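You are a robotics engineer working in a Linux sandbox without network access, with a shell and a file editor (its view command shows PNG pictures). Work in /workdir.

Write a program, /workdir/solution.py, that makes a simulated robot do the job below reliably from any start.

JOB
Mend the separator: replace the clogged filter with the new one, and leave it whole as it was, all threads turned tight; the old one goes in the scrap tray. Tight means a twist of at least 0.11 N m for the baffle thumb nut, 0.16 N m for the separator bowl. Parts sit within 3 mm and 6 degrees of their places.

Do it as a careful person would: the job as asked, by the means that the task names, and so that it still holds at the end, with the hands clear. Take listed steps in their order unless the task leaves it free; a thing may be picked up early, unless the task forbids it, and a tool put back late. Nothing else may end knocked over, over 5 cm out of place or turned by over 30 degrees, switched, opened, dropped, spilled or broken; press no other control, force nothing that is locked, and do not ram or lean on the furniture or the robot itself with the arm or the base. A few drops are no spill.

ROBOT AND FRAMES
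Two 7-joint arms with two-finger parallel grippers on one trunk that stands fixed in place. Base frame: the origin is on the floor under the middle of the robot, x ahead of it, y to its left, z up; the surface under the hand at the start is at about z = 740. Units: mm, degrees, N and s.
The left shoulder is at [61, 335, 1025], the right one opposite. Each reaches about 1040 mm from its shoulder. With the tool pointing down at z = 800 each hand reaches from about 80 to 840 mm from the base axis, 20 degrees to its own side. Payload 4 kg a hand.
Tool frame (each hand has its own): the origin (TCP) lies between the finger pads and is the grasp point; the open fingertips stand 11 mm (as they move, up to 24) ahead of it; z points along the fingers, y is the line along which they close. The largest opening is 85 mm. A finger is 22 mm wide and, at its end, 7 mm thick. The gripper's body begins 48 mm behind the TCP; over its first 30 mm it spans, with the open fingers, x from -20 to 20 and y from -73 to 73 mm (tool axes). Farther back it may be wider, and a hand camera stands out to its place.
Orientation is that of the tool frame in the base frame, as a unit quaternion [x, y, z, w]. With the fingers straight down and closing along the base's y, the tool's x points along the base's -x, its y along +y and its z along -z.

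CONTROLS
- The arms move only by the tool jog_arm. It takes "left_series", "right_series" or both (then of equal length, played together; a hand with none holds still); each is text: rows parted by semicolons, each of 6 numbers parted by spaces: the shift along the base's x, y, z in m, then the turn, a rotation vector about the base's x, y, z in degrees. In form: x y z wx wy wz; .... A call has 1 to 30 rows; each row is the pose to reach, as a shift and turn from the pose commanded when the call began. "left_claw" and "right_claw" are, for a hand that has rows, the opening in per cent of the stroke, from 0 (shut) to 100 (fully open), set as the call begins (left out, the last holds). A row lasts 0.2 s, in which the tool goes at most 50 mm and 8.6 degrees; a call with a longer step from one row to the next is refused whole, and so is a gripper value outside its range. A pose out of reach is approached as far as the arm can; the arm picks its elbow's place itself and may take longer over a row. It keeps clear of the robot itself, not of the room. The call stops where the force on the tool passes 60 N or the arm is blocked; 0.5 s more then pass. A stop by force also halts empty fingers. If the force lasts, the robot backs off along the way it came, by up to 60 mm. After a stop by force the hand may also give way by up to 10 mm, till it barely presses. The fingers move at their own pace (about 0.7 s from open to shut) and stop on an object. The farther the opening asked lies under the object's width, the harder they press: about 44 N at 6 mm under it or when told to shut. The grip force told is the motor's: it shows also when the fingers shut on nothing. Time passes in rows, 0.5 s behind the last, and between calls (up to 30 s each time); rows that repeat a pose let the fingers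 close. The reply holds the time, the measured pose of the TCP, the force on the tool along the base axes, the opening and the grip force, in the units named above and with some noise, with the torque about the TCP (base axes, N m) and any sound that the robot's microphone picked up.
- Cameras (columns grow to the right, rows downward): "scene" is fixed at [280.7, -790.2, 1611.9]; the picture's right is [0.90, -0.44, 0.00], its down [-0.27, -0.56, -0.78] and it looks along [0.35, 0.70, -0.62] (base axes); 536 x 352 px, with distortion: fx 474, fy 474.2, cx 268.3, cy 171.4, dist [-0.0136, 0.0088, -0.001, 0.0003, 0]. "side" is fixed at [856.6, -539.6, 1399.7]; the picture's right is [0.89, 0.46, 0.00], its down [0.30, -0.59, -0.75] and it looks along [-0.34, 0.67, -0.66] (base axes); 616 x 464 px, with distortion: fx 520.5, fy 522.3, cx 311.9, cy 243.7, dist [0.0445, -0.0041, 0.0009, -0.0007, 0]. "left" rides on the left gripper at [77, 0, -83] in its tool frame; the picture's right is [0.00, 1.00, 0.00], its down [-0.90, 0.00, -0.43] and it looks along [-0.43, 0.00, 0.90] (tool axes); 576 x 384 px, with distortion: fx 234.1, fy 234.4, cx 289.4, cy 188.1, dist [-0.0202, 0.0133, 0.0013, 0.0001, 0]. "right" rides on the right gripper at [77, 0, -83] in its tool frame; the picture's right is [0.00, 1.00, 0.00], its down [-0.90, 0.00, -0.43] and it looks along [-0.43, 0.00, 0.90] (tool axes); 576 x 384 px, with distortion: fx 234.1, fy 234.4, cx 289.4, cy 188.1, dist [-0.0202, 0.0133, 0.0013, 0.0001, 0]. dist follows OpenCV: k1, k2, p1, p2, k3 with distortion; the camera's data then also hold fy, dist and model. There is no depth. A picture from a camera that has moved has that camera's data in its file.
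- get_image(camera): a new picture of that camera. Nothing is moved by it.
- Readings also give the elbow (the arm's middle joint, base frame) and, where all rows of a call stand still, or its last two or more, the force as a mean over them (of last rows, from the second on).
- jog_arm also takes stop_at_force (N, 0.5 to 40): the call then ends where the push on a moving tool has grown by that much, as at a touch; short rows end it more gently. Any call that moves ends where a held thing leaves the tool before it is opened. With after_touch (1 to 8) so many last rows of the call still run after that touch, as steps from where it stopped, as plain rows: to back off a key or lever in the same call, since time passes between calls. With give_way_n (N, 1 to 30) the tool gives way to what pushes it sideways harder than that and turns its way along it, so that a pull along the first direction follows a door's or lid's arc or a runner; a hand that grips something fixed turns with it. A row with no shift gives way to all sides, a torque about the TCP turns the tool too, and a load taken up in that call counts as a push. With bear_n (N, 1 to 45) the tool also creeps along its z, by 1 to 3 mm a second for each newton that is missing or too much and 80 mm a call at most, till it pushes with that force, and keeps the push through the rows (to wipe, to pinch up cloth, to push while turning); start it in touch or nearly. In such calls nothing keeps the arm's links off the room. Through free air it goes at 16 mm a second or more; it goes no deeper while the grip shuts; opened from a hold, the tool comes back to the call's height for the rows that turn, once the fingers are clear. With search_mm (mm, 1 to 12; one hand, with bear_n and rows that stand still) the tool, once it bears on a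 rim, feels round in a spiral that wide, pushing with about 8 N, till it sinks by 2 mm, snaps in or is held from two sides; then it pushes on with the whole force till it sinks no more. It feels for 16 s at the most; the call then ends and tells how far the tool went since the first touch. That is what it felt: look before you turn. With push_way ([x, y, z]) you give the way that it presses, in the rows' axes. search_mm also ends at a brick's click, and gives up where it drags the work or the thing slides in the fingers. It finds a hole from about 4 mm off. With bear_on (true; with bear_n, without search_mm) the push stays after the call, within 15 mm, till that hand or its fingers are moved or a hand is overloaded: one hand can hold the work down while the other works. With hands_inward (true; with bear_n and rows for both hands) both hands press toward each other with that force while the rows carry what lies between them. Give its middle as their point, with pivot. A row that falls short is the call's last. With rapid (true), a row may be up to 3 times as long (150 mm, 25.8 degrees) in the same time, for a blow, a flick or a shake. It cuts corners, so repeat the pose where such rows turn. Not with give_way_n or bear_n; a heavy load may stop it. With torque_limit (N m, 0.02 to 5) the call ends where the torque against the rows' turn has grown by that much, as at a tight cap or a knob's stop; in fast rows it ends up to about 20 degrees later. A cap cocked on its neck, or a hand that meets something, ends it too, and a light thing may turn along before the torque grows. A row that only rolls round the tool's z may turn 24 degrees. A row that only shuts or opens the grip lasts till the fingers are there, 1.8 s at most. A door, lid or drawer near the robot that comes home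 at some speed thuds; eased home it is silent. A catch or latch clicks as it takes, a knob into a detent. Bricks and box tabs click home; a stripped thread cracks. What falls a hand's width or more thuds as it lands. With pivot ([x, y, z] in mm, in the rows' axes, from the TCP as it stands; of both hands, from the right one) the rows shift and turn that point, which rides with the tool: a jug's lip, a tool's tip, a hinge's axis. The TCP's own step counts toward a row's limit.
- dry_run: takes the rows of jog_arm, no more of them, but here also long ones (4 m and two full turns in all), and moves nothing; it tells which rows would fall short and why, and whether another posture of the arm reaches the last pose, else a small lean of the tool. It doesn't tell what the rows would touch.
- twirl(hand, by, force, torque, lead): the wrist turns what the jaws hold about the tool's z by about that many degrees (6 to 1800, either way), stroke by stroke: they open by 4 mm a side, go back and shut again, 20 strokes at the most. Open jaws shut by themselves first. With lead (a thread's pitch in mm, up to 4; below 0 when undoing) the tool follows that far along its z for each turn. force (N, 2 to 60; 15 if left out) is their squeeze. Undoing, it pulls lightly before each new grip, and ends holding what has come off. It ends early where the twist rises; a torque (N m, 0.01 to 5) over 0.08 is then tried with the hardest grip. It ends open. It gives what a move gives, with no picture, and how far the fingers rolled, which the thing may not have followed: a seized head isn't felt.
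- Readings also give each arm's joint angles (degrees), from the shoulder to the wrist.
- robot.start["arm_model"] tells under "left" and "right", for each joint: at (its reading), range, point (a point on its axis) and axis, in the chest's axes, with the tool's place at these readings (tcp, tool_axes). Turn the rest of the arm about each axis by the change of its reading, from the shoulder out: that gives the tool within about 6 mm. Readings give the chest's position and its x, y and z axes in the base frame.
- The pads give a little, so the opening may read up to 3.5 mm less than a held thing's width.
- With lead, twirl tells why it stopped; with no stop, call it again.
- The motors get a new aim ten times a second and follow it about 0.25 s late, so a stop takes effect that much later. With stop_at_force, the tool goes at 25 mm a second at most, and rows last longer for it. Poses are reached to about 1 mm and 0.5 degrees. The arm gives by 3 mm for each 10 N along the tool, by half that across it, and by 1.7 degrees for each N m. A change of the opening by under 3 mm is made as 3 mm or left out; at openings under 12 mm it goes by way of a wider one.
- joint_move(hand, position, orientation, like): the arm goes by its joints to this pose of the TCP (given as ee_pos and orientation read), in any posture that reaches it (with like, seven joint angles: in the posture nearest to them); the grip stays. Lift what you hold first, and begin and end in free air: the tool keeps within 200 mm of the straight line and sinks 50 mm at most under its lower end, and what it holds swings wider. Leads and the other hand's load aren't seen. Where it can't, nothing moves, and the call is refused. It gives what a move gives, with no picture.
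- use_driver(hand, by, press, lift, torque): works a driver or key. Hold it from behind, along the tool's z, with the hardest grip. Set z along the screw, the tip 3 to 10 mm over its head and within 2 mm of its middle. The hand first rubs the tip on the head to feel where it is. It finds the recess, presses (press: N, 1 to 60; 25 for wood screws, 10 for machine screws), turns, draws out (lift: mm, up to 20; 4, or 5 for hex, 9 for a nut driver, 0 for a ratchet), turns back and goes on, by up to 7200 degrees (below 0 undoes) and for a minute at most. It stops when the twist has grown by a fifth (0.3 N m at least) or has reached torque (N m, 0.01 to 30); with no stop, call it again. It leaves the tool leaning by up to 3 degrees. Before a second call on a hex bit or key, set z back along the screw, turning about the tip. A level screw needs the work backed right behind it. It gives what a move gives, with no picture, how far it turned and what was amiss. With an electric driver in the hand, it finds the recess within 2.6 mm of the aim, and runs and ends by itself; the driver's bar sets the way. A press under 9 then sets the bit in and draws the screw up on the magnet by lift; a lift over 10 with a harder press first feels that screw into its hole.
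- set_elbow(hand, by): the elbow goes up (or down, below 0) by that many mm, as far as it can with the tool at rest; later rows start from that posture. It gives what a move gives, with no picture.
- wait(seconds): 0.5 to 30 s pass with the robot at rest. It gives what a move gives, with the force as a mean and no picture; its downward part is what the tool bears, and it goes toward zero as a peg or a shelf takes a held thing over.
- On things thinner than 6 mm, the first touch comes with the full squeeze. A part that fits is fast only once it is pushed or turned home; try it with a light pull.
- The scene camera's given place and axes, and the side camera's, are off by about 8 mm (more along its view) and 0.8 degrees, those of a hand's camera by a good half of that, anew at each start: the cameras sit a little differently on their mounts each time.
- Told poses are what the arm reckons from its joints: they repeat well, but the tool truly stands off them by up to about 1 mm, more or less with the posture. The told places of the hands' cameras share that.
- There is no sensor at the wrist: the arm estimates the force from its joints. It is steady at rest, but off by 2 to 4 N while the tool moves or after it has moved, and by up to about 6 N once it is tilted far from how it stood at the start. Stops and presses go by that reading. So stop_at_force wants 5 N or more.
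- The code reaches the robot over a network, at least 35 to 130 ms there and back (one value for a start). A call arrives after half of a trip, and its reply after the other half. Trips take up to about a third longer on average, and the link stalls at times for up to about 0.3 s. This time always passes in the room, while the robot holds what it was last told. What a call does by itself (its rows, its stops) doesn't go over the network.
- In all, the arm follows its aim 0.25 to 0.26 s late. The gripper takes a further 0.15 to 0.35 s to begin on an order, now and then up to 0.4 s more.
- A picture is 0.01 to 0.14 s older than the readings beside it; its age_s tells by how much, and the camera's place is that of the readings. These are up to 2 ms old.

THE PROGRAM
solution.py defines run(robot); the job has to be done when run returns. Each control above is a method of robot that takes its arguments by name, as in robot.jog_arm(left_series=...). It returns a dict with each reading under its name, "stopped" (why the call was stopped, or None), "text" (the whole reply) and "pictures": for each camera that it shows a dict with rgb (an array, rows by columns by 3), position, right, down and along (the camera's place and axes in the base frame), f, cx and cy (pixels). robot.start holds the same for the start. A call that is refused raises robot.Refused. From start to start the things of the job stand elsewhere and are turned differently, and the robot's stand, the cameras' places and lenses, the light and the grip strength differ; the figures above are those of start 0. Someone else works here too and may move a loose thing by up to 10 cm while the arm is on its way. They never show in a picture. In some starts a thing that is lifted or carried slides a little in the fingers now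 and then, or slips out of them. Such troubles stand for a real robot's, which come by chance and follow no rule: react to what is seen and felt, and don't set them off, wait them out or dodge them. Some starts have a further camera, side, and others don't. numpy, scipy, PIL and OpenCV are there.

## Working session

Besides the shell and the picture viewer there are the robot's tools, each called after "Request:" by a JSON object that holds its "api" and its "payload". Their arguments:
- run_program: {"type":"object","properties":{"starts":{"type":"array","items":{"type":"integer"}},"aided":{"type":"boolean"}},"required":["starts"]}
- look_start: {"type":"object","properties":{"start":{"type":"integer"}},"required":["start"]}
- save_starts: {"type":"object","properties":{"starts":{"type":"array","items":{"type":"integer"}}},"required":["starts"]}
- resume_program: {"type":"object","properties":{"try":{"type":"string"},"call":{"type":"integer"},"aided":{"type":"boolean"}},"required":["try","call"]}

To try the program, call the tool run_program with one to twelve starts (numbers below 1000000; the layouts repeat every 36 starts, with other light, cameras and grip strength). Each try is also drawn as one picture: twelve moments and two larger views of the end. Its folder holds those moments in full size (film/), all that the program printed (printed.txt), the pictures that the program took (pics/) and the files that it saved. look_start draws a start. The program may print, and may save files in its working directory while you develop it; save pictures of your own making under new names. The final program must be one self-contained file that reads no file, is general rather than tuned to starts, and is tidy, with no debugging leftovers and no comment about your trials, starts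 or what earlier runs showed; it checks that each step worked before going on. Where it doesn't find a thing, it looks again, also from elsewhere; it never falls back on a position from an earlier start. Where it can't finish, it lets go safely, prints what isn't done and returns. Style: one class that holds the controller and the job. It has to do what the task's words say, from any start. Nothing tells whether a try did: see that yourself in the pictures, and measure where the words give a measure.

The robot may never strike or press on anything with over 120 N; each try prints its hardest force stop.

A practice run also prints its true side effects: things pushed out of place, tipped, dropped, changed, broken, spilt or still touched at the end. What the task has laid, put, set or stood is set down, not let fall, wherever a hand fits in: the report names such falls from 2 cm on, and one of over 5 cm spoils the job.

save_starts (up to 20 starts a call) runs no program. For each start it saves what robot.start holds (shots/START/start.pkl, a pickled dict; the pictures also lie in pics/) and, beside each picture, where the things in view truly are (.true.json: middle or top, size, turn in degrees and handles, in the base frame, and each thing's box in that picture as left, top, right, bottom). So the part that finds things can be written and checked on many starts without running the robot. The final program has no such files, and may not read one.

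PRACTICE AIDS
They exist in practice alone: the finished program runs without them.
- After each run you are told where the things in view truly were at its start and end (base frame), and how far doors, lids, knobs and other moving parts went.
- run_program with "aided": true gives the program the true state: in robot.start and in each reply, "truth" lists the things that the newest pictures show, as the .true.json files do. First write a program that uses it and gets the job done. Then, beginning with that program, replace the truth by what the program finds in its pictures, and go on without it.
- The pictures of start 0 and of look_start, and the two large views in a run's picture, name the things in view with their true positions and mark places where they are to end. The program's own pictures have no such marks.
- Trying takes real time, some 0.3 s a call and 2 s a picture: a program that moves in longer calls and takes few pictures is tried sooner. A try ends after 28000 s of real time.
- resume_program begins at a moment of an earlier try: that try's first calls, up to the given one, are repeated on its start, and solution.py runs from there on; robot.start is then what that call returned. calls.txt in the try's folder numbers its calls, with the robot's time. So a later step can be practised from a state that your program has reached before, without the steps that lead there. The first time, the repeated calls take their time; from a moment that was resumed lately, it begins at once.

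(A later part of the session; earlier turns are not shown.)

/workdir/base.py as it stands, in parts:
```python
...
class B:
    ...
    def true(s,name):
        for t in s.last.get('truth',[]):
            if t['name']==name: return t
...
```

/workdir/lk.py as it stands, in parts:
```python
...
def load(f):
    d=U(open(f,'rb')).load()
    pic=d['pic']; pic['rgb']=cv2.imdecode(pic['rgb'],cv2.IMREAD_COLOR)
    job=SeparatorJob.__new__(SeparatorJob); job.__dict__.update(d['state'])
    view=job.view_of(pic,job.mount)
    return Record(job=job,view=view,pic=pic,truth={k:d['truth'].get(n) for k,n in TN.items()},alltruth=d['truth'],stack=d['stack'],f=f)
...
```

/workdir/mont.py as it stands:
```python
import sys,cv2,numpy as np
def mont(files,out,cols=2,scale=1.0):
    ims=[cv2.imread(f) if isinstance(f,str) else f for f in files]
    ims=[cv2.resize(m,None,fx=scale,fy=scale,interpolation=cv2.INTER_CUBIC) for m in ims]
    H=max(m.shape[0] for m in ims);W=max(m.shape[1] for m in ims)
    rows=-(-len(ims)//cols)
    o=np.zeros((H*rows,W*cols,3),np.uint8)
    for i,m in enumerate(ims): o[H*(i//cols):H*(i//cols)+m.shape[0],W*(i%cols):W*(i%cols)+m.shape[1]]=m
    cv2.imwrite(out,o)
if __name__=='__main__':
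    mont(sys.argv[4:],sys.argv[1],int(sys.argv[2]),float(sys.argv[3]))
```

```bash
cd /workdir; cat dbg.py; echo ------; cat lk.py; echo ------; cat lg.sh; echo -----; cat e_carry.py; ls runs
```

```text
# ======== development wrapper ========
import pickle, time, traceback, copy
np.set_printoptions(precision=2, suppress=True, linewidth=220)
class Spy:
    def __init__(s, robot, job): s.r=robot; s.job=job; s.start=robot.start; s.Refused=robot.Refused; s.n=0; s.truth={}; s.pic=None
    def __getattr__(s, name):
        f=getattr(s.r,name)
        def call(**kw):
            r=f(**kw); s.n+=1; j=s.job[0]
            for t in r.get('truth',[]): s.truth[t['name']]=t
            if name=='get_image': s.pic=r['pictures'][kw['camera']]; s.fresh=[t['name'] for t in r.get('truth',[])]
            elif j.hand and 'clock' in r:
                h=j.hand
                extra=[l for l in r['text'].split('\n') if not l.startswith(('clock','left_','right_','chest','right joints','left joints','stops so far'))]
                if j.held and TN[j.held] in s.truth:
                    t=s.truth[TN[j.held]]; o=Rotation.from_quat(r[h+'_orientation']).inv().apply(np.array(t['centre'])-r[h+'_ee_pos'])-j.hold.offset
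                    extra=[f"HOLD {j.held[:3]} {np.round(o,1)} tilt {t['tilt']}"]+extra
                rows=[v.count(';')+1 for k,v in kw.items() if k.endswith('series')]
                print(f"      #{s.n} {name}{rows} t={r['clock']} p={r[h+'_ee_pos']} F={r[h+'_force']} Tz={r[h+'_torque'][2]} gap={r[h+'_finger_gap']}/{r[h+'_finger_force']} j={[round(x) for x in r[h+'_joint angles']]}",{k:v for k,v in kw.items() if not k.endswith('series')} if name=='jog_arm' else '',extra or '',file=LOG,flush=True)
            return r
        return call
LOG=open('log.txt','w')
TN={'bowl':'separator bowl','nut':'baffle thumb nut','old filter':'clogged filter','new filter':'new filter'}
def log(*a): print(*a,file=LOG,flush=True)
class Dev(SeparatorJob):
    def look(self):
        v=super().look(); v.n=self.robot.n
        st={k:copy.deepcopy(x) for k,x in self.__dict__.items() if k not in('robot','now')}
        st['now']={k:x for k,x in self.now.items() if k not in('pictures','truth')}
        pic=dict(self.robot.pic); pic['rgb']=cv2.imencode('.png',pic['rgb'])[1]
        pickle.dump(dict(pic=pic,state=st,truth={k:t for k,t in self.robot.truth.items() if k in self.robot.fresh},stack=[f.name for f in traceback.extract_stack()][-6:-1]),open(f'look{v.n:03d}.pkl','wb'))
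        log(f'   LOOK {v.n}',self.measured(),[(k,self.robot.truth[n]['centre'],self.robot.truth[n]['tilt']) for k,n in TN.items() if n in self.robot.fresh])
        return v
def traced(name,show=None):
    f=getattr(SeparatorJob,name)
    def g(self,*a,**k):
        args=[x for x in a if isinstance(x,(str,int,float))]
        if not show: log(f'> {name}',args,'call',self.robot.n)
        r=f(self,*a,**k)
        log(f'< {name}',args,r,show(self) if show else '')
        return r
    setattr(Dev,name,g)
for n in TRACE if 'TRACE' in globals() else 'survey take_off park scrap fetch pick_from_mat lay_on tighten locate set_down land stand_up'.split():
    if hasattr(SeparatorJob,n): traced(n)
traced('calibrate',lambda s:(s.mount,s.block,s.head))
traced('refind_head',lambda s:s.head)
traced('refit_hold',lambda s:(s.held,s.hold.offset,round(s.hold.tilt,1),s.carried(s.measured())))
traced('take',lambda s:(s.hold.offset,round(s.hold.tilt,1)))
traced('note_loose_things',lambda s:(s.poses,s.tray))
traced('lower',lambda s:s.foot() if s.held else '')
traced('twist',lambda s:np.array(s.twists))
for n in 'head_rise seen_on_stud plan_grip free_spot'.split(): traced(n,lambda s:'')
def run(robot):
    box_=[None]; job=Dev(Spy(robot,box_)); box_[0]=job; t=time.process_time()
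    try: DEV(job) if 'DEV' in globals() else job.run()
    except Exception:
        log(traceback.format_exc()); print(traceback.format_exc()[-120:])
    print('cpu',round(time.process_time()-t))
------
import pickle, glob, sys, numpy as np, cv2, importlib
import main
from main import *
from mont import mont
np.set_printoptions(precision=2, suppress=True, linewidth=220)
TN={'bowl':'separator bowl','nut':'baffle thumb nut','old filter':'clogged filter','new filter':'new filter'}
class U(pickle.Unpickler):
    def find_class(s,m,n):
        try: return super().find_class(m,n)
        except Exception: return getattr(main,n)
def load(f):
    d=U(open(f,'rb')).load()
    pic=d['pic']; pic['rgb']=cv2.imdecode(pic['rgb'],cv2.IMREAD_COLOR)
    job=SeparatorJob.__new__(SeparatorJob); job.__dict__.update(d['state'])
    view=job.view_of(pic,job.mount)
    return Record(job=job,view=view,pic=pic,truth={k:d['truth'].get(n) for k,n in TN.items()},alltruth=d['truth'],stack=d['stack'],f=f)
def crop(rgb,c,h=70,z=3,polys=()):
    x,y=int(c[0]),int(c[1]); P=200
    im=cv2.copyMakeBorder(rgb,P,P,P,P,cv2.BORDER_CONSTANT)[P+y-h:P+y+h,P+x-h:P+x+h]
    im=cv2.resize(im,None,fx=z,fy=z,interpolation=cv2.INTER_CUBIC)
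    for p,col in polys:
        q=(cv2.convexHull(p.astype(np.float32))[:,0]-[x-h,y-h]+0.5)*z-0.5
        cv2.polylines(im,[np.round(q*8).astype(np.int32)],True,col,1,cv2.LINE_AA,3)
    return im
def sheet(ims,out,cols):
    h=max(i.shape[0] for i in ims); w=max(i.shape[1] for i in ims)
    R=(len(ims)+cols-1)//cols; S=np.zeros((R*h,cols*w,3),np.uint8)
    for k,i in enumerate(ims): S[k//cols*h:k//cols*h+i.shape[0],k%cols*w:k%cols*w+i.shape[1]]=i
    cv2.imwrite(out,S[...,::-1])
def label(im,t): cv2.putText(im,t,(3,14),0,0.45,(255,255,0),1,cv2.LINE_AA); return im
------
#!/bin/bash
# lg.sh run from to : condensed log
f=runs/$1/log.txt
awk -v a=${2:-0} -v b=${3:-9999} '{ if (match($0,/^ +#[0-9]+/)) {n=substr($1,2)+0}; if (n>=a && n<=b) print }' $f | sed -E "s/ j=\[[^]]*\]//; s/np\.float64//g; s/array//g; s/the force on the tool changed.*/F/; s/ +/ /g; s/'(right|left)_claw'/claw/; s/([0-9]\.[0-9]{2})[0-9]+/\1/g" | cut -c1-${W:-200}
-----
def DEV(job):
    job.survey(); rng=np.random.default_rng(int(abs(job.robot.start['right_ee_pos'][0])*10))
    job.park('bowl')
    for k in range(6):
        name=('new filter','bowl')[k%2]
        try:
            job.fetch(name)
            for i in range(6):
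                p=job.block+[rng.uniform(-130,-60),rng.uniform(-130,130),0,0,0]
                job.travel(job.carrying(p,MAT+rng.uniform(12,100),job.aim[3],job.hold.tilt)); job.look()
            job.set_down([job.free_spot(name)],MAT); job.land(MAT)
        except Lost:
            print('LOST',name,job.robot.n); log('LOST')
            job.move(job.aim+40*UP); job.locate(name)
003_start0
004_start0
005_start0
006_start0
007_start0
008_start0
009_start0
010_start0
011_start0
012_start0
013_start1
013_start10
013_start17
013_start2
013_start22
013_start3
013_start33
013_start35
013_start5
013_start6
013_start7
013_start8
014_start1
014_start17
014_start3
014_start33
014_start35
014_start8
015_start0
015_start1
015_start3
016_start0
016_start1
016_start3
017_start0
017_start1
017_start2
017_start3
017_start4
017_start5
017_start6
017_start7
018_start0
018_start10
018_start11
018_start12
018_start13
018_start14
018_start8
018_start9
```

```bash
cd /workdir; sed -n 330,700p main.py
```

```text
            self.held = None
            raise Lost()

    def set_hold(self, pose):
        stance = self.measured()
        lean = pose[4] * np.sign(np.cos(np.radians(pose[3] - stance[3])))
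        self.hold = Record(offset=tool_axes(stance).inv().apply(pose[:3] - stance[:3]), tilt=lean + stance[4])

    def carried(self, stance):
        """The held part's pose when the hand has that stance."""
        return np.r_[on_tool(self.hold.offset, stance), stance[3], self.hold.tilt - stance[4]]

    def carrying(self, point, foot, heading, tilt):
        """The stance that brings the held part over a point, with its lowest edge at that height."""
        stance = np.r_[0, 0, 0, heading, tilt]
        pose = self.carried(stance)
        return stance + np.r_[point[:2] - pose[:2], foot - self.body(self.held, pose)[:, 2].min(), 0, 0]

    def foot(self):
        """The height of the held part's lowest edge."""
        return self.body(self.held, self.carried(self.measured()))[:, 2].min()

    # ---- the things on the table

    @staticmethod
    def upright(name, point, foot):
        return np.r_[point[:2], foot + PARTS[name].height / 2, 0, 0]

    @staticmethod
    def body(name, pose):
        part = PARTS[name]
        return on_thing(cylinder(part.radius, -part.height / 2, part.height / 2), pose)

    def on_stud(self, pose):
        return np.linalg.norm(pose[:2] - self.block[:2]) < 6 and pose[2] > HEAD_TOP

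    def obstacles(self, without):
        """Rounded boxes that stand on the mat: x, y, heading, half length, half width, rounding, top."""
        at = np.r_[self.block[:2], self.block[3]]
        boxes = [[*at, 40, 40, 0, BLOCK_TOP], [*at, 43, 8, 0, PORT_AXIS + 8], [*at, 22, 22, 0, HEAD_TOP],
                 [*at, 0, 0, 16, BOSS_TOP], [*at, 0, 0, 4, STUD_TOP]]
        for level in range(1, 7):
            middle = self.block + direction(self.away) * (self.mat_edge + 80 + 28 * level)
            boxes.append([*middle[:2], self.away, 100, 260, 0, MAT + 45 * level])
        if self.tray is not None:
            for side, half in ((0, (1, 45)), (90, (1, 60)), (180, (1, 45)), (270, (1, 60))):
                middle = self.tray + direction(self.tray[3] + side) * (103 - half[1])
                boxes.append([*middle[:2], self.tray[3] + side, *half, 3, TRAY_RIM])
        for name, pose in self.poses.items():
            if name != without:
                part = PARTS[name]
                shape = (0, 0, part.radius) if abs(pose[4]) < 20 else (part.height / 2, part.radius, 0)
                boxes.append([*pose[:2], pose[3], *shape, self.body(name, pose)[:, 2].max()])
        return np.array(boxes)

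    def gaps(self, points, without=None):
        """For each point and obstacle, how far it is beside and above it."""
        x, y, heading, length, width, rounding, top = self.obstacles(without).T
        dx, dy = points[:, :1] - x, points[:, 1:2] - y
        cos, sin = np.cos(np.radians(heading)), np.sin(np.radians(heading))
        beside = np.hypot(np.maximum(np.abs(dx * cos + dy * sin) - length, 0),
                          np.maximum(np.abs(dy * cos - dx * sin) - width, 0)) - rounding
        return np.maximum(beside, 0), points[:, 2:] - top

    def clearance(self, points, without=None):
        beside, above = self.gaps(points, without)
        return np.hypot(beside, np.maximum(above, 0)).min()

    def moving_points(self, stance):
        points = on_tool(hand_points(float(self.read('finger_gap'))), stance)
        return np.vstack([points, self.body(self.held, self.carried(stance))]) if self.held else points

    def travel(self, stance, margin=10.0):
        """Goes up, across and down to a stance, or as near above it as is clear of everything."""
        step = 20.0 if self.held else 35.0
        path = np.array([self.aim] + self.line(self.aim, stance, 20))
        for point in path:
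            points = self.moving_points(point)
            beside, above = self.gaps(points)
            lowest = min(above[beside < 14].min(initial=np.inf), points[:, 2].min() - MAT - 8)
            point[2] += max(margin - lowest, 0)
        heights = np.pad(path[:, 2], 1, 'edge')
        heights = np.maximum(np.maximum(heights[:-2], heights[2:]), path[:, 2])
        end = path[-1].copy()
        path[:, 2] = np.minimum(np.maximum.accumulate(heights), np.maximum.accumulate(heights[::-1])[::-1])
        if path[0, 2] > self.aim[2] + 1:
            self.move(path[0], step)
        corners = [self.aim, *path[1:], end]
        rows = [row for a, b in zip(corners, corners[1:]) for row in self.line(a, b, step + 5, 7.1)]
        if not self.follow(rows):
            self.check_hold()
            if self.now['stopped'] or np.linalg.norm((self.aim - end)[:2]) > 5:
                raise Trouble('the arm could not get to where it had to')
        self.check_hold()

    def best_stance(self, stances, gap, without=None, penalty=lambda stance: abs(stance[4])):
        """Of some stances, the one that is in reach, clear of other things and least awkward; else None."""
        hand, best, least = hand_points(gap), None, np.inf
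        for stance in stances:
            turn = abs(stance[3] - self.bearing(stance))
            stretch = self.stretch(stance + 40 * UP)
            if self.stretch(stance) > STRETCH or turn > 140:
                continue
            cost = penalty(stance) + 0.02 * turn + 0.02 * abs(stance[3] - self.aim[3]) + max(stretch - 715, 0)
            if cost < least:
                points = on_tool(hand, stance)
                clearance = self.clearance(points, without)
                cost += 60 / max(clearance, 0.1) if clearance < 15 else 4
                if clearance > 1.5 and points[:, 2].min() > MAT - 1 and cost < least:
                    best, least = stance, cost
        return best

    def headings(self, point):
        """Headings that the wrist allows over a point; they include those square to the block."""
        return self.away + 15 * (np.round((self.bearing(point) - self.away) / 15) + np.arange(-9, 10))

    # ---- seeing

    @staticmethod
    def view_of(picture, mount):
        rgb = np.asarray(picture['rgb'], np.float32)
        light = cv2.GaussianBlur((rgb / 255) ** 2.2, (0, 0), 0.6)
        rgb = cv2.GaussianBlur(rgb, (0, 0), 0.8)
        red, green, blue = cv2.split(rgb)
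        clear = np.zeros(red.shape, np.float32)
        clear[4:-4, 4:-4] = 1
        axes = Rotation.from_matrix(np.array([picture[name] for name in ('right', 'down', 'along')]).T).as_matrix()
        return Record(light=cv2.split(light), rgb=rgb, blueness=(blue - red) / (blue + red + 10),
                      redness=red / (green + 5), clear=clear, position=np.array(picture['position'], float),
                      axes=axes, mount=mount, focal=np.array([picture['f'], picture.get('fy', picture['f'])]),
                      centre=np.array([picture['cx'], picture['cy']]),
                      dist=np.array(picture.get('dist', np.zeros(5)), float))

    def look(self):
        """A picture from the hand at rest, in which the fingers count as hiding what is behind them."""
        self.rest()
        self.check_hold()
        view = self.view_of(self.robot.get_image(camera=self.hand)['pictures'][self.hand], self.mount)
        if not self.held:
            fingers = np.zeros(view.clear.shape, np.uint8)
            for solid in finger_solids(float(self.read('finger_gap'))):
                paint(fingers, project(view, on_tool(solid, self.measured())), 3)
            view.clear[fingers > 0] = 0
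        return view

    def fixed_views(self):
        cameras = [name for name in self.robot.start['pictures'] if name not in ('left', 'right')]
        return [self.view_of(self.robot.get_image(camera=name)['pictures'][name], np.zeros(6)) for name in cameras]

    def overlooking(self, point, height):
        """The stance from which the camera, at that height over the mat, looks down on a point."""
        for tilt in (20, 28, 36, 44):
            stance = np.r_[0, 0, 0, self.away, tilt]
            eye = np.r_[point[:2], MAT + height] - direction(self.away)[:3] * height * (tilt - 10) / 60
            stance[:3] = eye - on_tool(CAMERA, stance)
            if self.stretch(stance) < STRETCH - 15:
                break
        return stance

    @staticmethod
    def map_of(view, image, height):
        """An image laid out on a level plane in cells of 4 mm, and the cells' places."""
        cells = np.stack(np.meshgrid(np.arange(300, 1000, 4.0), np.arange(-700, 700, 4.0), [height]), -1)[:, :, 0]
        pixels = project(view, cells.reshape(-1, 3)).reshape(*cells.shape[:2], 2)
        return sample(image * view.clear, pixels), cells

    def spot_block(self, views):
        """The place of a wooden square with the blue mat all round it, or None."""
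        radius = 4 * np.hypot(*np.mgrid[-22:23, -22:23])
        inner, outer = [((radius > a) & (radius < b)).astype(np.float32) for a, b in ((30, 40), (60, 84))]
        best, most = None, 0.3
        for view in views:
            wood, cells = self.map_of(view, (view.blueness < -0.12) & (view.redness < 1.7), BLOCK_TOP)
            mat, _ = self.map_of(view, view.blueness > 0.15, BLOCK_TOP)
            score = cv2.filter2D(wood, -1, inner / inner.sum()) * cv2.filter2D(mat, -1, outer / outer.sum())
            if score.max() > most:
                best, most = cells.reshape(-1, 3)[score.argmax()], score.max()
        return best

    def spot_tray(self, view):
        """Notes where the red tray is; false if the view doesn't show most of it."""
        red, cells = self.map_of(view, view.redness > 2.1, TRAY_RIM - 4)
        closed = cv2.morphologyEx((red > 0.5).astype(np.uint8), cv2.MORPH_CLOSE, np.ones((5, 5)))
        count, labels, stats, _ = cv2.connectedComponentsWithStats(closed)
        if count < 2:
            return False
        places = cells[labels == 1 + stats[1:, cv2.CC_STAT_AREA].argmax()][:, :2]
        middle, size, angle = cv2.minAreaRect(places.astype(np.float32))
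        if not (100 < max(size) < 145 and 70 < min(size) < 112):
            return False
        self.tray = np.r_[middle, TRAY_RIM, angle + 90 * (size[1] > size[0]), 0]
        return True

    def calibrate(self, views):
        """Fits the block and the camera's mount to the views; the bowl's nipple shows where the head is."""
        def outlines(values):
            self.mount[:] = mount + values[:6]
            block = self.block + [*values[6:8], 0, values[8], 0]
            bowl = self.upright('bowl', block[:2] + values[9:], HEAD_TOP)
            return [(view, project(view, on_thing(points, pose)), *colour) for view in views
                    for (points, *colour), pose in ((BLOCK_FACE, block), (NIPPLE, bowl))]
        mount = self.mount.copy()
        values, support = fit(outlines, np.array([4, 4, 8, 0.4, 0.4, 0.4, 20, 20, 10, 0.5, 0.5]), (12, 6, 3, 2, 2))
        self.mount[:] = mount + values[:6]
        self.block = self.block + [*values[6:8], 0, values[8], 0]
        self.head = np.r_[self.block[:2] + values[9:], HEAD_TOP, self.block[3], 0]
        self.poses['bowl'] = self.upright('bowl', self.head, HEAD_TOP)
        return support

    def head_rise(self, view, most):
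        """How far the head is lifted out of its block."""
        rises = np.arange(0, most + 1.0)
        scores = [sum(contrast(view, on_thing(points, self.head + rise * UP), *colour)
                      for points, *colour in (HEAD_FACE, *PORTS)) for rise in rises]
        return rises[np.argmax(scores)]

    def refind_head(self, view):
        pose, support = fit_pose(view, [HEAD_FACE], self.head, np.eye(5)[[0, 1, 3]], (0.5, 0.5, 1), (3, 2))
        if support > 0.3 and np.linalg.norm((pose - self.block)[:2]) < 1.5:
            self.head = pose

    def known_things(self, view, without):
        """The pixels that the block, the tray and the other parts take up."""
        mask = np.zeros(view.clear.shape, np.uint8)
        solids = [on_thing(box((-41, 41), (-41, 41), (-16, 0)), self.block),
                  on_thing(box((-44, 44), (-8, 8), (2, 18)), self.block),
                  on_thing(box((-23, 23), (-23, 23), (0, 30)), self.block),
                  on_thing(cylinder(4, 0, STUD_TOP - BLOCK_TOP), self.block)]
        solids += [self.body(name, pose) for name, pose in self.poses.items() if name != without and self.on_stud(pose)]
        for solid in solids:
            paint(mask, project(view, solid), 1)
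        return mask > 0

    @staticmethod
    def coloured_as(name, view, pixels):
        """Whether the colours within an outline are the part's."""
        inside = (paint(np.zeros(view.clear.shape, np.uint8), pixels) > 0) & (view.clear > 0)
        mat = view.blueness > 0.15
        if inside.sum() < 20 or mat.sum() < 100:
            return False
        blueness = np.median(view.blueness[inside])
        bright = np.percentile(view.rgb[..., RED][inside], 80) / np.median(view.rgb[..., 1][mat])
        return {'old filter': blueness < -0.15 and np.median(view.redness[inside]) > 1.2,
                'new filter': abs(blueness) < 0.17 and bright > 0.8,
                'nut': abs(blueness) < 0.17 and bright < 0.8,
                'bowl': blueness > -0.15}[name]

    def confirm(self, name, view, pose):
        """Refines a pose of a resting part; gives it with the share of its outline that is seen."""
        freedoms = [0, 1] if pose[4] == 0 else [0, 1, 3]
        pose, support = fit_pose(view, PARTS[name].outlines, pose, np.eye(5)[freedoms], [10] * len(freedoms))
        return pose, support * self.coloured_as(name, view, project(view, self.body(name, pose)))

    def spot_part(self, name, view):
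        """The part's pose on the mat, standing or lying, if the view shows it; else None."""
        part, mat = PARTS[name], (view.blueness > 0.15).astype(np.float32)
        level = cv2.blur(view.blueness * mat, (91, 91)) / np.maximum(cv2.blur(mat, (91, 91)), 1e-3)
        if name == 'old filter':
            mask = (view.blueness < 0) & (view.redness > 1.15) & (view.redness < 2.1)
        else:
            mask = (view.blueness < np.maximum(0.62 * level, 0.1)) & (view.blueness > -0.17)
        unknown = (view.clear == 0) | self.known_things(view, name)
        mask = cv2.morphologyEx((mask & ~unknown).astype(np.uint8), cv2.MORPH_OPEN, np.ones((3, 3)))
        evidence = np.where(unknown, 0, mask - 0.5).astype(np.float32)
        count, labels, stats, middles = cv2.connectedComponentsWithStats(mask)
        best, most = None, 0.45
        for k in range(1, count):
            point = on_level(view, middles[k], MAT + part.radius)
            standing = self.upright(name, point, MAT)
            area = cv2.contourArea(cv2.convexHull(project(view, self.body(name, standing)).astype(np.float32)))
            if not 0.3 * area < stats[k, cv2.CC_STAT_AREA] < 3 * area or np.linalg.norm((point - self.block[:3])) > 480:
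                continue
            turns = range(0, 360 if name == 'bowl' else 180, 15)
            lying = [self.matched(name, view, evidence, np.r_[point, turn, 90]) for turn in turns]
            lying.sort(key=lambda match: -match[0])
            for share, pose in [self.matched(name, view, evidence, standing)] + lying[:4 if name == 'bowl' else 2]:
                pose, support = self.confirm(name, view, pose) if share > 0.08 * area else (pose, 0)
                support += 0.05 * (pose[4] == 0)
                if support > most:
                    best, most = pose, support
        return best

    def matched(self, name, view, evidence, pose):
        """Shifts a pose to where its silhouette covers most evidence; gives that amount and the pose."""
        pixels = project(view, self.body(name, pose))
        corner = np.floor(pixels.min(0)).astype(int)
        size = np.minimum(np.ceil(pixels.max(0)).astype(int) - corner + 1, 300)
        slack = int(size.max() * 0.6)
        shape = paint(np.zeros(size[::-1], np.uint8), pixels - corner).astype(np.float32)
        patch = sample(evidence, np.stack(np.meshgrid(*[np.arange(-slack, n + slack) for n in size]), -1) + corner)
        _, amount, _, shift = cv2.minMaxLoc(cv2.matchTemplate(patch, shape, cv2.TM_CCORR))
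        middle = project(view, pose[None, :3])[0] + shift - slack
        return amount, np.r_[on_level(view, middle, pose[2]), pose[3:]]

    def note_loose_things(self, view):
        """Updates the places of the tray and of the parts on the mat; gives the parts that were seen."""
        self.spot_tray(view)
        seen = []
        for name in PARTS:
            pose = self.poses.get(name)
            if name != self.held and (pose is None or not self.on_stud(pose)):
                pose = self.spot_part(name, view)
                if pose is not None:
                    self.poses[name] = pose
                    seen.append(name)
        return seen

    def seen_on_stud(self, name, view):
        """The height of the part's foot if it sits on the head, else None."""
        part = PARTS[name]
        poses = [self.upright(name, self.head, foot) for foot in np.arange(part.seat - 1, part.rest + 3)]
        pose = max(poses, key=lambda pose: sum(contrast(view, on_thing(points, pose), *colour)
                                               for points, *colour in part.outlines))
        pose, support = fit_pose(view, part.outlines, pose, np.eye(5)[:3], (0.3, 0.3, 5), (3, 2))
        if support > 0.35 and self.coloured_as(name, view, project(view, self.body(name, pose))):
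            return pose[2] - part.height / 2
        return None

    def refit_hold(self, view):
        pass

    def locate(self, name):
        """Looks for a part: where it was last, on the separator, and then over the whole mat."""
        last = self.poses.get(name, self.block)
        along = direction(self.away + 90)
        points = [(last, 250), (self.block - 90 * direction(self.away), 290), (self.block + 90 * direction(self.away), 290)]
        points += [(self.block + along * shift, 300) for shift in (-200, 200)]
        self.set_gap(FULL_GAP)
        for point, height in points:
            stance = self.overlooking(point, height)
            if self.stretch(stance) < STRETCH:
                self.travel(stance)
                view = self.look()
                if name in self.note_loose_things(view):
                    return
                foot = self.seen_on_stud(name, view)
                if foot is not None:
                    self.poses[name] = self.upright(name, self.head, foot)
                    return
        raise Trouble(f'the {name} was not found')

    # ---- getting ready

    def stand(self, stance):
        """Brings the arm to a stance with its elbow up and its wrist unwound."""
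        like = [self.winding * self.bearing(stance), 25, 0, 80, 0, 70, self.winding * (stance[3] - self.bearing(stance))]
        self.now = self.robot.joint_move(hand=self.hand, position=list(stance[:3]),
                                         orientation=list(tool_axes(stance).as_quat()), like=like)
        self.resync()

    def overview(self, hand, guess):
        """Puts that hand to work and the other aside; gives the separator's place and the view that showed it."""
        self.use('right' if hand == 'left' else 'left')
        self.stand(np.r_[300, self.shoulder[1], 1150, 0, 0])
        self.use(hand)
        self.stand(np.r_[420, 0.55 * self.shoulder[1], 1080, 0, 0])
        sweep = [self.aim + [ahead, side, 0, 0, 0] for ahead in (150, 300) for side in (0, -0.7 * self.shoulder[1])]
        for point in ([] if guess is None else [guess]) + sweep:
            self.move(self.overlooking(point, 320), 35)
            view = self.look()
            point = self.spot_block([view])
            if point is not None:
                return point, view
        raise Trouble('the separator was not found')

    def survey(self):
        """Finds the separator, chooses the hand, and learns how its camera sits."""
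        guess = self.spot_block([self.view_of(picture, np.zeros(6)) for picture in self.robot.start['pictures'].values()])
        point, overview = self.overview('right', guess)
        if point[1] > 25:
            point, overview = self.overview('left', point)
```

```bash
cd /workdir; cat t5.py; echo -----; cat t6.py; echo -----; cat t7.py; echo ----; cat holds.py; cat tools.py; cat mont.py
```

```text
from lk import *
ims=[]
for f in sorted(glob.glob('runs/017_start*/look*.pkl')):
    d=load(f); j=d.job
    if 'pick_from_mat' in d.stack and not j.held:
        st=j.measured()
        name=min([n for n in j.poses],key=lambda n:np.linalg.norm(j.poses[n][:2]-st[:2]))
        if name!=sys.argv[1]: continue
        t=np.array(d.truth[name]['centre'],float); P=j.upright(name,t,MAT)
        pose,sup=j.confirm(name,d.view,j.poses[name])
        e=tool_axes(st).inv().apply(pose[:3]-P[:3])
        print(f[5:-4],name,'z',round(st[2]),'tilt',round(st[4]),'err(tool)',e[:2],round(sup,2))
        c=project(d.view,P[None,:3])[0]
        h=45 if name!='bowl' else 100
        ims.append(label(crop(d.pic['rgb'],c,h,150/h,[(project(d.view,on_thing(o[0],pose)),(255,0,0)) for o in PARTS[name].outlines]),f[9:-4]))
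sheet(ims[:15],'pics/fit.png',5)
-----
from lk import *
import collections, itertools
def con(view, points, channel, sign, w=1.5):
    _, _, place, normal = contour(project(view, points))
    inner, outer = sample(view.light[channel], np.stack([place - w * normal, place + w * normal]))
    return (sign * (inner - outer) / (inner + outer + 0.004)).mean()
D=[]
for f in sorted(glob.glob('runs/01[78]_start*/look*.pkl')):
    d=load(f); j=d.job
    if j.held and d.truth[j.held] and d.stack[-2]!='take_off' and 'take_off' not in d.stack:
        t=(tool_axes(j.measured()).inv().apply(np.array(d.truth[j.held]['centre'])-j.measured()[:3])-j.hold.offset)[2]
        d.view.rgb=d.view.blueness=d.view.redness=None
        D.append((j,d.view,t,f))
def slide(j,view,mark,S):
    st=j.measured(); pose=j.carried(st); way=np.r_[tool_axes(st).apply([0,0,1]),0,0]
    c=[con(view,on_thing(mark[0],pose+s*way),*mark[1:]) for s in S]
    return S[np.argmax(c)],max(c)
def ev(n,mark,S,sub=1):
    R=collections.defaultdict(list)
    for j,v,t,f in [x for x in D if x[0].held==n][::sub]:
        R[(f[5:-12],tuple(np.round(j.hold.offset,3)))].append((*slide(j,v,mark,S),t))
    dev=[];base=[];C=[];sl=[]
    for k,v in R.items():
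        v=np.array(v); base.append(v[0,0]); C+=list(v[:,1])
        for r in v[1:]:
            (dev if abs(r[2]-v[0,2])<1.7 else sl).append(r[0]-v[0,0]-(0 if abs(r[2]-v[0,2])<1.7 else r[2]-v[0,2]))
    return f"base {np.percentile(base,[0,25,50,75,100])} dev {np.percentile(dev or [0],[0,5,50,95,100])} slid {np.percentile(sl or [0],[0,100])} c {np.percentile(C,[0,5,50])}"
if __name__=='__main__':
  for r in (4.0,4.3,4.6):
    print('filter',r,ev('new filter',(cylinder(r,11.5,11.5),1,-1),np.arange(-9,9,0.3)))
    print('old',r,ev('old filter',(cylinder(r,11.5,11.5),0,-1),np.arange(-9,9,0.3)))
    print('nut',r,ev('nut',(cylinder(r,6,6),1,-1),np.arange(-6,6,0.3)))
  for r in (4.0,4.2,4.5):
   for z1 in (34,35.1):
    print('bowl',r,z1,ev('bowl',(cylinder(r,26.9,z1),2,-1),np.arange(-12,30,0.5)))
-----
import t6
from t6 import *
def con2(view, points, channel, sign, w=1.5):
    _, _, place, normal = contour(project(view, points))
    inner, outer = sample(view.light[channel], np.stack([place - w * normal, place + w * normal]))
    s=(inner - outer) / (inner + outer + 0.004)
    return (sign*s if sign else np.abs(s)).mean()
def slide(j,view,marks,S):
    st=j.measured(); pose=j.carried(st); way=np.r_[tool_axes(st).apply([0,0,1]),0,0]
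    c=[sum(con2(view,on_thing(m[0],pose+s*way),*m[1:]) for m in marks) for s in S]
    return S[np.argmax(c)],max(c)
t6.slide=slide
for sg in (1,0):
    print('filter',sg,ev('new filter',[(cylinder(4.2,11.5,11.5),1,-1),(cylinder(11,-13,13),0,sg)],np.arange(-9,9,0.3)))
    print('filter top',sg,ev('new filter',[(cylinder(4.2,11.5,11.5),1,-1),(cylinder(11,-13,13),0,sg),(cylinder(11,13,13),0,sg)],np.arange(-9,9,0.3)))
    print('old',sg,ev('old filter',[(cylinder(4.2,11.5,11.5),0,-1),(cylinder(11,-13,13),2,-sg)],np.arange(-9,9,0.3)))
    print('nut',sg,ev('nut',[(cylinder(4.2,6,6),1,-1),(cylinder(13,-6,6),2,-sg)],np.arange(-6,6,0.3)))
    print('bowl',sg,ev('bowl',[(cylinder(4.4,26.9,34.5),2,-1),(cylinder(21.5,-35.2,-22.2),2,-sg)],np.arange(-12,30,0.5)))
----
import re,glob,sys
for f in sorted(glob.glob(f'runs/{sys.argv[1]}_*/log.txt')):
    prev=None; out=''
    for l in open(f):
        if l.startswith('< take'): prev=None
        m=re.search(r'#(\d+).*gap=(\S+).*HOLD (\w+) \[(.*?)\] tilt (\S+?)[\'"]',l)
        if m:
            o=[float(x) for x in m.group(4).split()]
            if prev is not None and (max(abs(a-b) for a,b in zip(o,prev[1]))>1.8 or abs(float(m.group(5))-prev[2])>3):
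                out+=f'\n   #{m.group(1)} {m.group(3)} {prev[1]} {prev[2]} -> {o} {m.group(5)} gap {m.group(2)}'
                prev=None
            if prev is None: prev=(m.group(3),o,float(m.group(5)))
    if out: print(f,out)
import json,glob,pickle,numpy as np
def truth(s):
    T={}
    for f in glob.glob(f'shots/{s}/pics/*.true.json'):
        for t in json.load(open(f))['things']:
            T[t['name']]=t
    return T
def start(s):
    return pickle.load(open(f'shots/{s}/start.pkl','rb'))
import sys,cv2,numpy as np
def mont(files,out,cols=2,scale=1.0):
    ims=[cv2.imread(f) if isinstance(f,str) else f for f in files]
    ims=[cv2.resize(m,None,fx=scale,fy=scale,interpolation=cv2.INTER_CUBIC) for m in ims]
    H=max(m.shape[0] for m in ims);W=max(m.shape[1] for m in ims)
    rows=-(-len(ims)//cols)
    o=np.zeros((H*rows,W*cols,3),np.uint8)
    for i,m in enumerate(ims): o[H*(i//cols):H*(i//cols)+m.shape[0],W*(i%cols):W*(i%cols)+m.shape[1]]=m
    cv2.imwrite(out,o)
if __name__=='__main__':
    mont(sys.argv[4:],sys.argv[1],int(sys.argv[2]),float(sys.argv[3]))
```

```bash
cd /workdir; sed -n 296,334p main.py; python -c "
import json,glob
for s in (0,1,2,3,4,5):
    T={}
    for f in glob.glob(f'shots/{s}/pics/*.true.json'):
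        for t in json.load(open(f))['things']: T[t['name']]=t
    print(s,[(k,v.get('centre'),v.get('turn')) for k,v in T.items()])
"; cp main.py dev/main_v2.py
```

```text
        self.follow([start] + self.line(start, start + [0, 0, rise, by, 0], 1, spin), **options)

    def lower(self, depth, step=1.5):
        """Goes down till the tool touches something; false if it doesn't within that depth."""
        return not self.move(self.aim - depth * UP, step, stop_at_force=6)

    def set_gap(self, gap):
        self.gap = min(gap, FULL_GAP)
        self.now = self.robot.jog_arm(**{f'{self.hand}_series': '0 0 0 0 0 0',
                                         f'{self.hand}_claw': 100 * self.gap / FULL_GAP})

    def grips(self, name):
        return abs(self.read('finger_gap') - PARTS[name].width) < 4.5 and self.read('finger_force') > 5

    def squeeze(self, name, depth=10):
        self.set_gap(PARTS[name].width - depth)
        if not self.grips(name):
            self.rest()
        return self.grips(name)

    def take(self, name, pose):
        """Counts the gripped part, which is at that pose, as riding with the hand."""
        self.held = name
        self.set_hold(pose)
        del self.poses[name]

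    def release(self):
        name, self.held = self.held, None
        self.poses[name] = self.carried(self.measured())
        self.set_gap(PARTS[name].width + 12)

    def check_hold(self):
        if self.held and not self.grips(self.held):
            self.poses[self.held] = self.upright(self.held, self.carried(self.measured()), MAT)
            self.held = None
            raise Lost()

    def set_hold(self, pose):
        stance = self.measured()
0 [('new filter', [693.0, -164.0, 761.0], None), ('baffle thumb nut', [665.0, -50.0, 826.0], None), ('separator bowl', [665.0, -50.0, 820.0], None), ('clogged filter', [665.0, -50.0, 807.0], None), ('trap scrap', None, None), ('scrap tray', [665.0, 180.0, 759.0], None), ('separator head', [665.0, -50.0, 790.0], None), ('separator project board', [655.0, -50.0, 752.0], None)]
1 [('new filter', [645.0, -240.0, 761.0], None), ('baffle thumb nut', [665.0, -150.0, 826.0], None), ('separator bowl', [665.0, -150.0, 820.0], None), ('clogged filter', [665.0, -150.0, 807.0], None), ('trap scrap', None, None), ('scrap tray', [665.0, 80.0, 759.0], None), ('separator head', [665.0, -150.0, 790.0], None), ('separator project board', [655.0, -150.0, 752.0], None)]
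2 [('new filter', [699.0, -308.0, 761.0], None), ('baffle thumb nut', [715.0, -100.0, 826.0], None), ('separator bowl', [715.0, -100.0, 820.0], None), ('clogged filter', [715.0, -100.0, 807.0], None), ('trap scrap', None, None), ('scrap tray', [715.0, 130.0, 759.0], None), ('separator head', [715.0, -100.0, 790.0], None), ('separator project board', [705.0, -100.0, 752.0], None)]
3 [('new filter', [748.0, -313.0, 761.0], None), ('baffle thumb nut', [715.0, -150.0, 826.0], None), ('separator bowl', [715.0, -150.0, 820.0], None), ('clogged filter', [715.0, -150.0, 807.0], None), ('trap scrap', None, None), ('scrap tray', [715.0, 80.0, 759.0], None)]
4 [('new filter', [682.0, -142.0, 761.0], None), ('baffle thumb nut', [615.0, -100.0, 826.0], None), ('separator bowl', [615.0, -100.0, 820.0], None), ('clogged filter', [615.0, -100.0, 807.0], None), ('trap scrap', None, None), ('scrap tray', [615.0, 130.0, 759.0], None), ('separator head', [615.0, -100.0, 790.0], None), ('separator project board', [605.0, -100.0, 752.0], None)]
5 [('new filter', [714.0, 50.0, 761.0], None), ('baffle thumb nut', [615.0, 50.0, 826.0], None), ('separator bowl', [615.0, 50.0, 820.0], None), ('clogged filter', [615.0, 50.0, 807.0], None), ('trap scrap', None, None), ('scrap tray', [615.0, 280.0, 759.0], None), ('separator head', [615.0, 50.0, 790.0], None), ('separator project board', [605.0, 50.0, 752.0], None)]
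```

View /workdir/start0/pics/000_side.png

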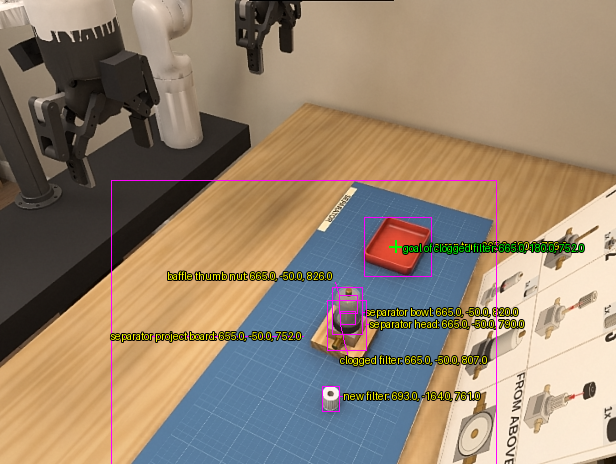

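```bash
cd /workdir; cat main.py dbg.py > solution.py; python -c "import solution" ; rm -f log.txt
```

```text
(no output)
```

Request:
{"api": "run_program", "payload": {"starts": [1,2,5,6,9,13], "aided": true}}

```text
start 1: the program ran to its end; ended at 126 s after 67 calls; force stops 0; side effects: trap bowl is still touched; picture: runs/019_start1/film.png
truly, at the start (base frame, mm): new filter middle [645.0, -240.0, 761.0], turned -147.0 degrees; baffle thumb nut middle [665.0, -150.0, 826.0], turned -90.0 degrees; separator bowl middle [665.0, -150.0, 820.0], turned -90.0 degrees; clogged filter middle [665.0, -150.0, 807.0], turned -90.0 degrees; trap scrap top [665.0, 80.0, 752.0], turned -90.0 degrees; scrap tray middle [665.0, 80.0, 759.0], turned -90.0 degrees; separator head middle [665.0, -150.0, 790.0], turned -90.0 degrees; separator project board middle [655.0, -150.0, 752.0], turned -90.0 degrees
truly, at the end (base frame, mm): new filter middle [645.0, -240.0, 761.0], turned -147.0 degrees; baffle thumb nut middle [665.0, -150.0, 826.0], turned -90.0 degrees; separator bowl middle [665.0, -152.0, 831.0], turned -69.0 degrees; clogged filter middle [665.0, -150.0, 807.0], turned -90.0 degrees; trap scrap top [665.0, 80.0, 752.0], turned -90.0 degrees; separator head middle [665.0, -150.0, 790.0], turned -90.0 degrees; separator project board middle [655.0, -150.0, 752.0], turned -90.0 degrees; scrap tray middle [665.0, 80.0, 759.0], turned -90.0 degrees; separator leaflet middle [948.0, -168.0, 873.0], turned -90.0 degrees
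 self.check_hold()
    ~~~~~~~~~~~~~~~^^
  File "solution.py", line 331, in check_hold
    raise Lost()
<run_path>.Lost

cpu 2

start 2: the program ran to its end; ended at 931 s after 644 calls; force stops 0; side effects: none; picture: runs/019_start2/film.png
truly, at the start (base frame, mm): new filter middle [699.0, -308.0, 761.0], turned -21.0 degrees; baffle thumb nut middle [715.0, -100.0, 826.0], turned -90.0 degrees; separator bowl middle [715.0, -100.0, 820.0], turned -90.0 degrees; clogged filter middle [715.0, -100.0, 807.0], turned -90.0 degrees; trap scrap top [715.0, 130.0, 752.0], turned -90.0 degrees; scrap tray middle [715.0, 130.0, 759.0], turned -90.0 degrees; separator head middle [715.0, -100.0, 790.0], turned -90.0 degrees; separator project board middle [705.0, -100.0, 752.0], turned -90.0 degrees
truly, at the end (base frame, mm): new filter middle [714.0, -100.0, 807.0], turned 20.0 degrees; baffle thumb nut middle [714.0, -100.0, 826.0], turned 131.0 degrees; separator bowl middle [768.0, -242.0, 783.0], turned 111.0 degrees; clogged filter middle [719.0, 131.0, 765.0], turned -109.0 degrees; trap scrap top [714.0, 130.0, 752.0], turned -90.0 degrees; separator head middle [714.0, -100.0, 790.0], turned -90.0 degrees; separator project board middle [704.0, -100.0, 752.0], turned -90.0 degrees; scrap tray middle [714.0, 130.0, 759.0], turned -90.0 degrees; separator leaflet middle [975.0, -118.0, 873.0], turned -89.0 degrees
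line 964, in tighten
    raise Trouble(f'the {name} does not get tight')
<run_path>.Trouble: the nut does not get tight

cpu 4

start 5: the program ran to its end; ended at 915 s after 660 calls; force stops 0; side effects: none; picture: runs/019_start5/film.png
truly, at the start (base frame, mm): new filter middle [714.0, 50.0, 761.0], turned -76.0 degrees; baffle thumb nut middle [615.0, 50.0, 826.0], turned -90.0 degrees; separator bowl middle [615.0, 50.0, 820.0], turned -90.0 degrees; clogged filter middle [615.0, 50.0, 807.0], turned -90.0 degrees; trap scrap top [615.0, 280.0, 752.0], turned -90.0 degrees; scrap tray middle [615.0, 280.0, 759.0], turned -90.0 degrees; separator head middle [615.0, 50.0, 790.0], turned -90.0 degrees; separator project board middle [605.0, 50.0, 752.0], turned -90.0 degrees
truly, at the end (base frame, mm): new filter middle [615.0, 51.0, 807.0], turned -73.0 degrees; baffle thumb nut middle [615.0, 50.0, 826.0], turned 119.0 degrees; separator bowl middle [516.0, 150.0, 783.0], turned -172.0 degrees; clogged filter middle [613.0, 273.0, 765.0], turned -75.0 degrees; trap scrap top [615.0, 280.0, 752.0], turned -90.0 degrees; separator head middle [615.0, 50.0, 790.0], turned -91.0 degrees; separator project board middle [605.0, 50.0, 752.0], turned -90.0 degrees; scrap tray middle [615.0, 280.0, 759.0], turned -90.0 degrees; separator leaflet middle [882.0, 48.0, 873.0], turned -90.0 degrees
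line 964, in tighten
    raise Trouble(f'the {name} does not get tight')
<run_path>.Trouble: the nut does not get tight

cpu 6

start 6: the program ran to its end; ended at 1052 s after 738 calls; force stops 0; side effects: none; picture: runs/019_start6/film.png
truly, at the start (base frame, mm): new filter middle [767.0, -262.0, 761.0], turned 150.0 degrees; baffle thumb nut middle [715.0, -100.0, 826.0], turned -90.0 degrees; separator bowl middle [715.0, -100.0, 820.0], turned -90.0 degrees; clogged filter middle [715.0, -100.0, 807.0], turned -90.0 degrees; trap scrap top [715.0, 130.0, 752.0], turned -90.0 degrees; separator head middle [715.0, -100.0, 790.0], turned -90.0 degrees; scrap tray middle [715.0, 130.0, 759.0], turned -90.0 degrees; separator project board middle [705.0, -100.0, 752.0], turned -90.0 degrees
truly, at the end (base frame, mm): new filter middle [713.0, -100.0, 807.0], turned 159.0 degrees; baffle thumb nut middle [714.0, -100.0, 826.0], turned 135.0 degrees; separator bowl middle [681.0, -220.0, 783.0], turned 109.0 degrees; clogged filter middle [717.0, 131.0, 765.0], turned -90.0 degrees; trap scrap top [714.0, 130.0, 752.0], turned -90.0 degrees; separator head middle [714.0, -100.0, 790.0], turned -91.0 degrees; separator project board middle [704.0, -100.0, 752.0], turned -90.0 degrees; scrap tray middle [714.0, 130.0, 759.0], turned -90.0 degrees; separator leaflet middle [984.0, -85.0, 873.0], turned -88.0 degrees
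line 964, in tighten
    raise Trouble(f'the {name} does not get tight')
<run_path>.Trouble: the nut does not get tight

cpu 7

start 9: the program ran to its end; ended at 956 s after 661 calls; force stops 0; side effects: none; picture: runs/019_start9/film.png
truly, at the start (base frame, mm): new filter middle [713.0, -155.0, 761.0], turned -108.0 degrees; baffle thumb nut middle [665.0, -50.0, 826.0], turned -90.0 degrees; separator bowl middle [665.0, -50.0, 820.0], turned -90.0 degrees; clogged filter middle [665.0, -50.0, 807.0], turned -90.0 degrees; trap scrap top [665.0, 180.0, 752.0], turned -90.0 degrees; scrap tray middle [665.0, 180.0, 759.0], turned -90.0 degrees; separator head middle [665.0, -50.0, 790.0], turned -90.0 degrees; separator project board middle [655.0, -50.0, 752.0], turned -90.0 degrees
truly, at the end (base frame, mm): new filter middle [665.0, -50.0, 807.0], turned -96.0 degrees; baffle thumb nut middle [665.0, -49.0, 826.0], turned 137.0 degrees; separator bowl middle [665.0, -49.0, 820.0], turned 123.0 degrees; clogged filter middle [670.0, 184.0, 765.0], turned -104.0 degrees; trap scrap top [665.0, 181.0, 752.0], turned -90.0 degrees; separator head middle [665.0, -49.0, 790.0], turned -91.0 degrees; separator project board middle [655.0, -49.0, 752.0], turned -90.0 degrees; scrap tray middle [665.0, 181.0, 759.0], turned -90.0 degrees; separator leaflet middle [936.0, -52.0, 873.0], turned -91.0 degrees
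cpu 6

start 13: the program ran to its end; ended at 1121 s after 833 calls; force stops 0; side effects: none; picture: runs/019_start13/film.png
truly, at the start (base frame, mm): new filter middle [674.0, -224.0, 761.0], turned 41.0 degrees; baffle thumb nut middle [665.0, -50.0, 826.0], turned -90.0 degrees; separator bowl middle [665.0, -50.0, 820.0], turned -90.0 degrees; clogged filter middle [665.0, -50.0, 807.0], turned -90.0 degrees; trap scrap top [665.0, 180.0, 752.0], turned -90.0 degrees; scrap tray middle [665.0, 180.0, 759.0], turned -90.0 degrees; separator head middle [665.0, -50.0, 790.0], turned -90.0 degrees; separator project board middle [655.0, -50.0, 752.0], turned -90.0 degrees
truly, at the end (base frame, mm): new filter middle [664.0, -50.0, 807.0], turned 51.0 degrees; baffle thumb nut middle [664.0, -50.0, 826.0], turned 139.0 degrees; separator bowl middle [594.0, -172.0, 783.0], turned 111.0 degrees; clogged filter middle [668.0, 181.0, 765.0], turned -105.0 degrees; trap scrap top [664.0, 179.0, 752.0], turned -90.0 degrees; separator head middle [664.0, -50.0, 790.0], turned -91.0 degrees; separator project board middle [654.0, -50.0, 752.0], turned -90.0 degrees; scrap tray middle [664.0, 179.0, 759.0], turned -90.0 degrees; separator leaflet middle [931.0, -79.0, 873.0], turned -88.0 degrees
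line 964, in tighten
    raise Trouble(f'the {name} does not get tight')
<run_path>.Trouble: the nut does not get tight

cpu 4
```

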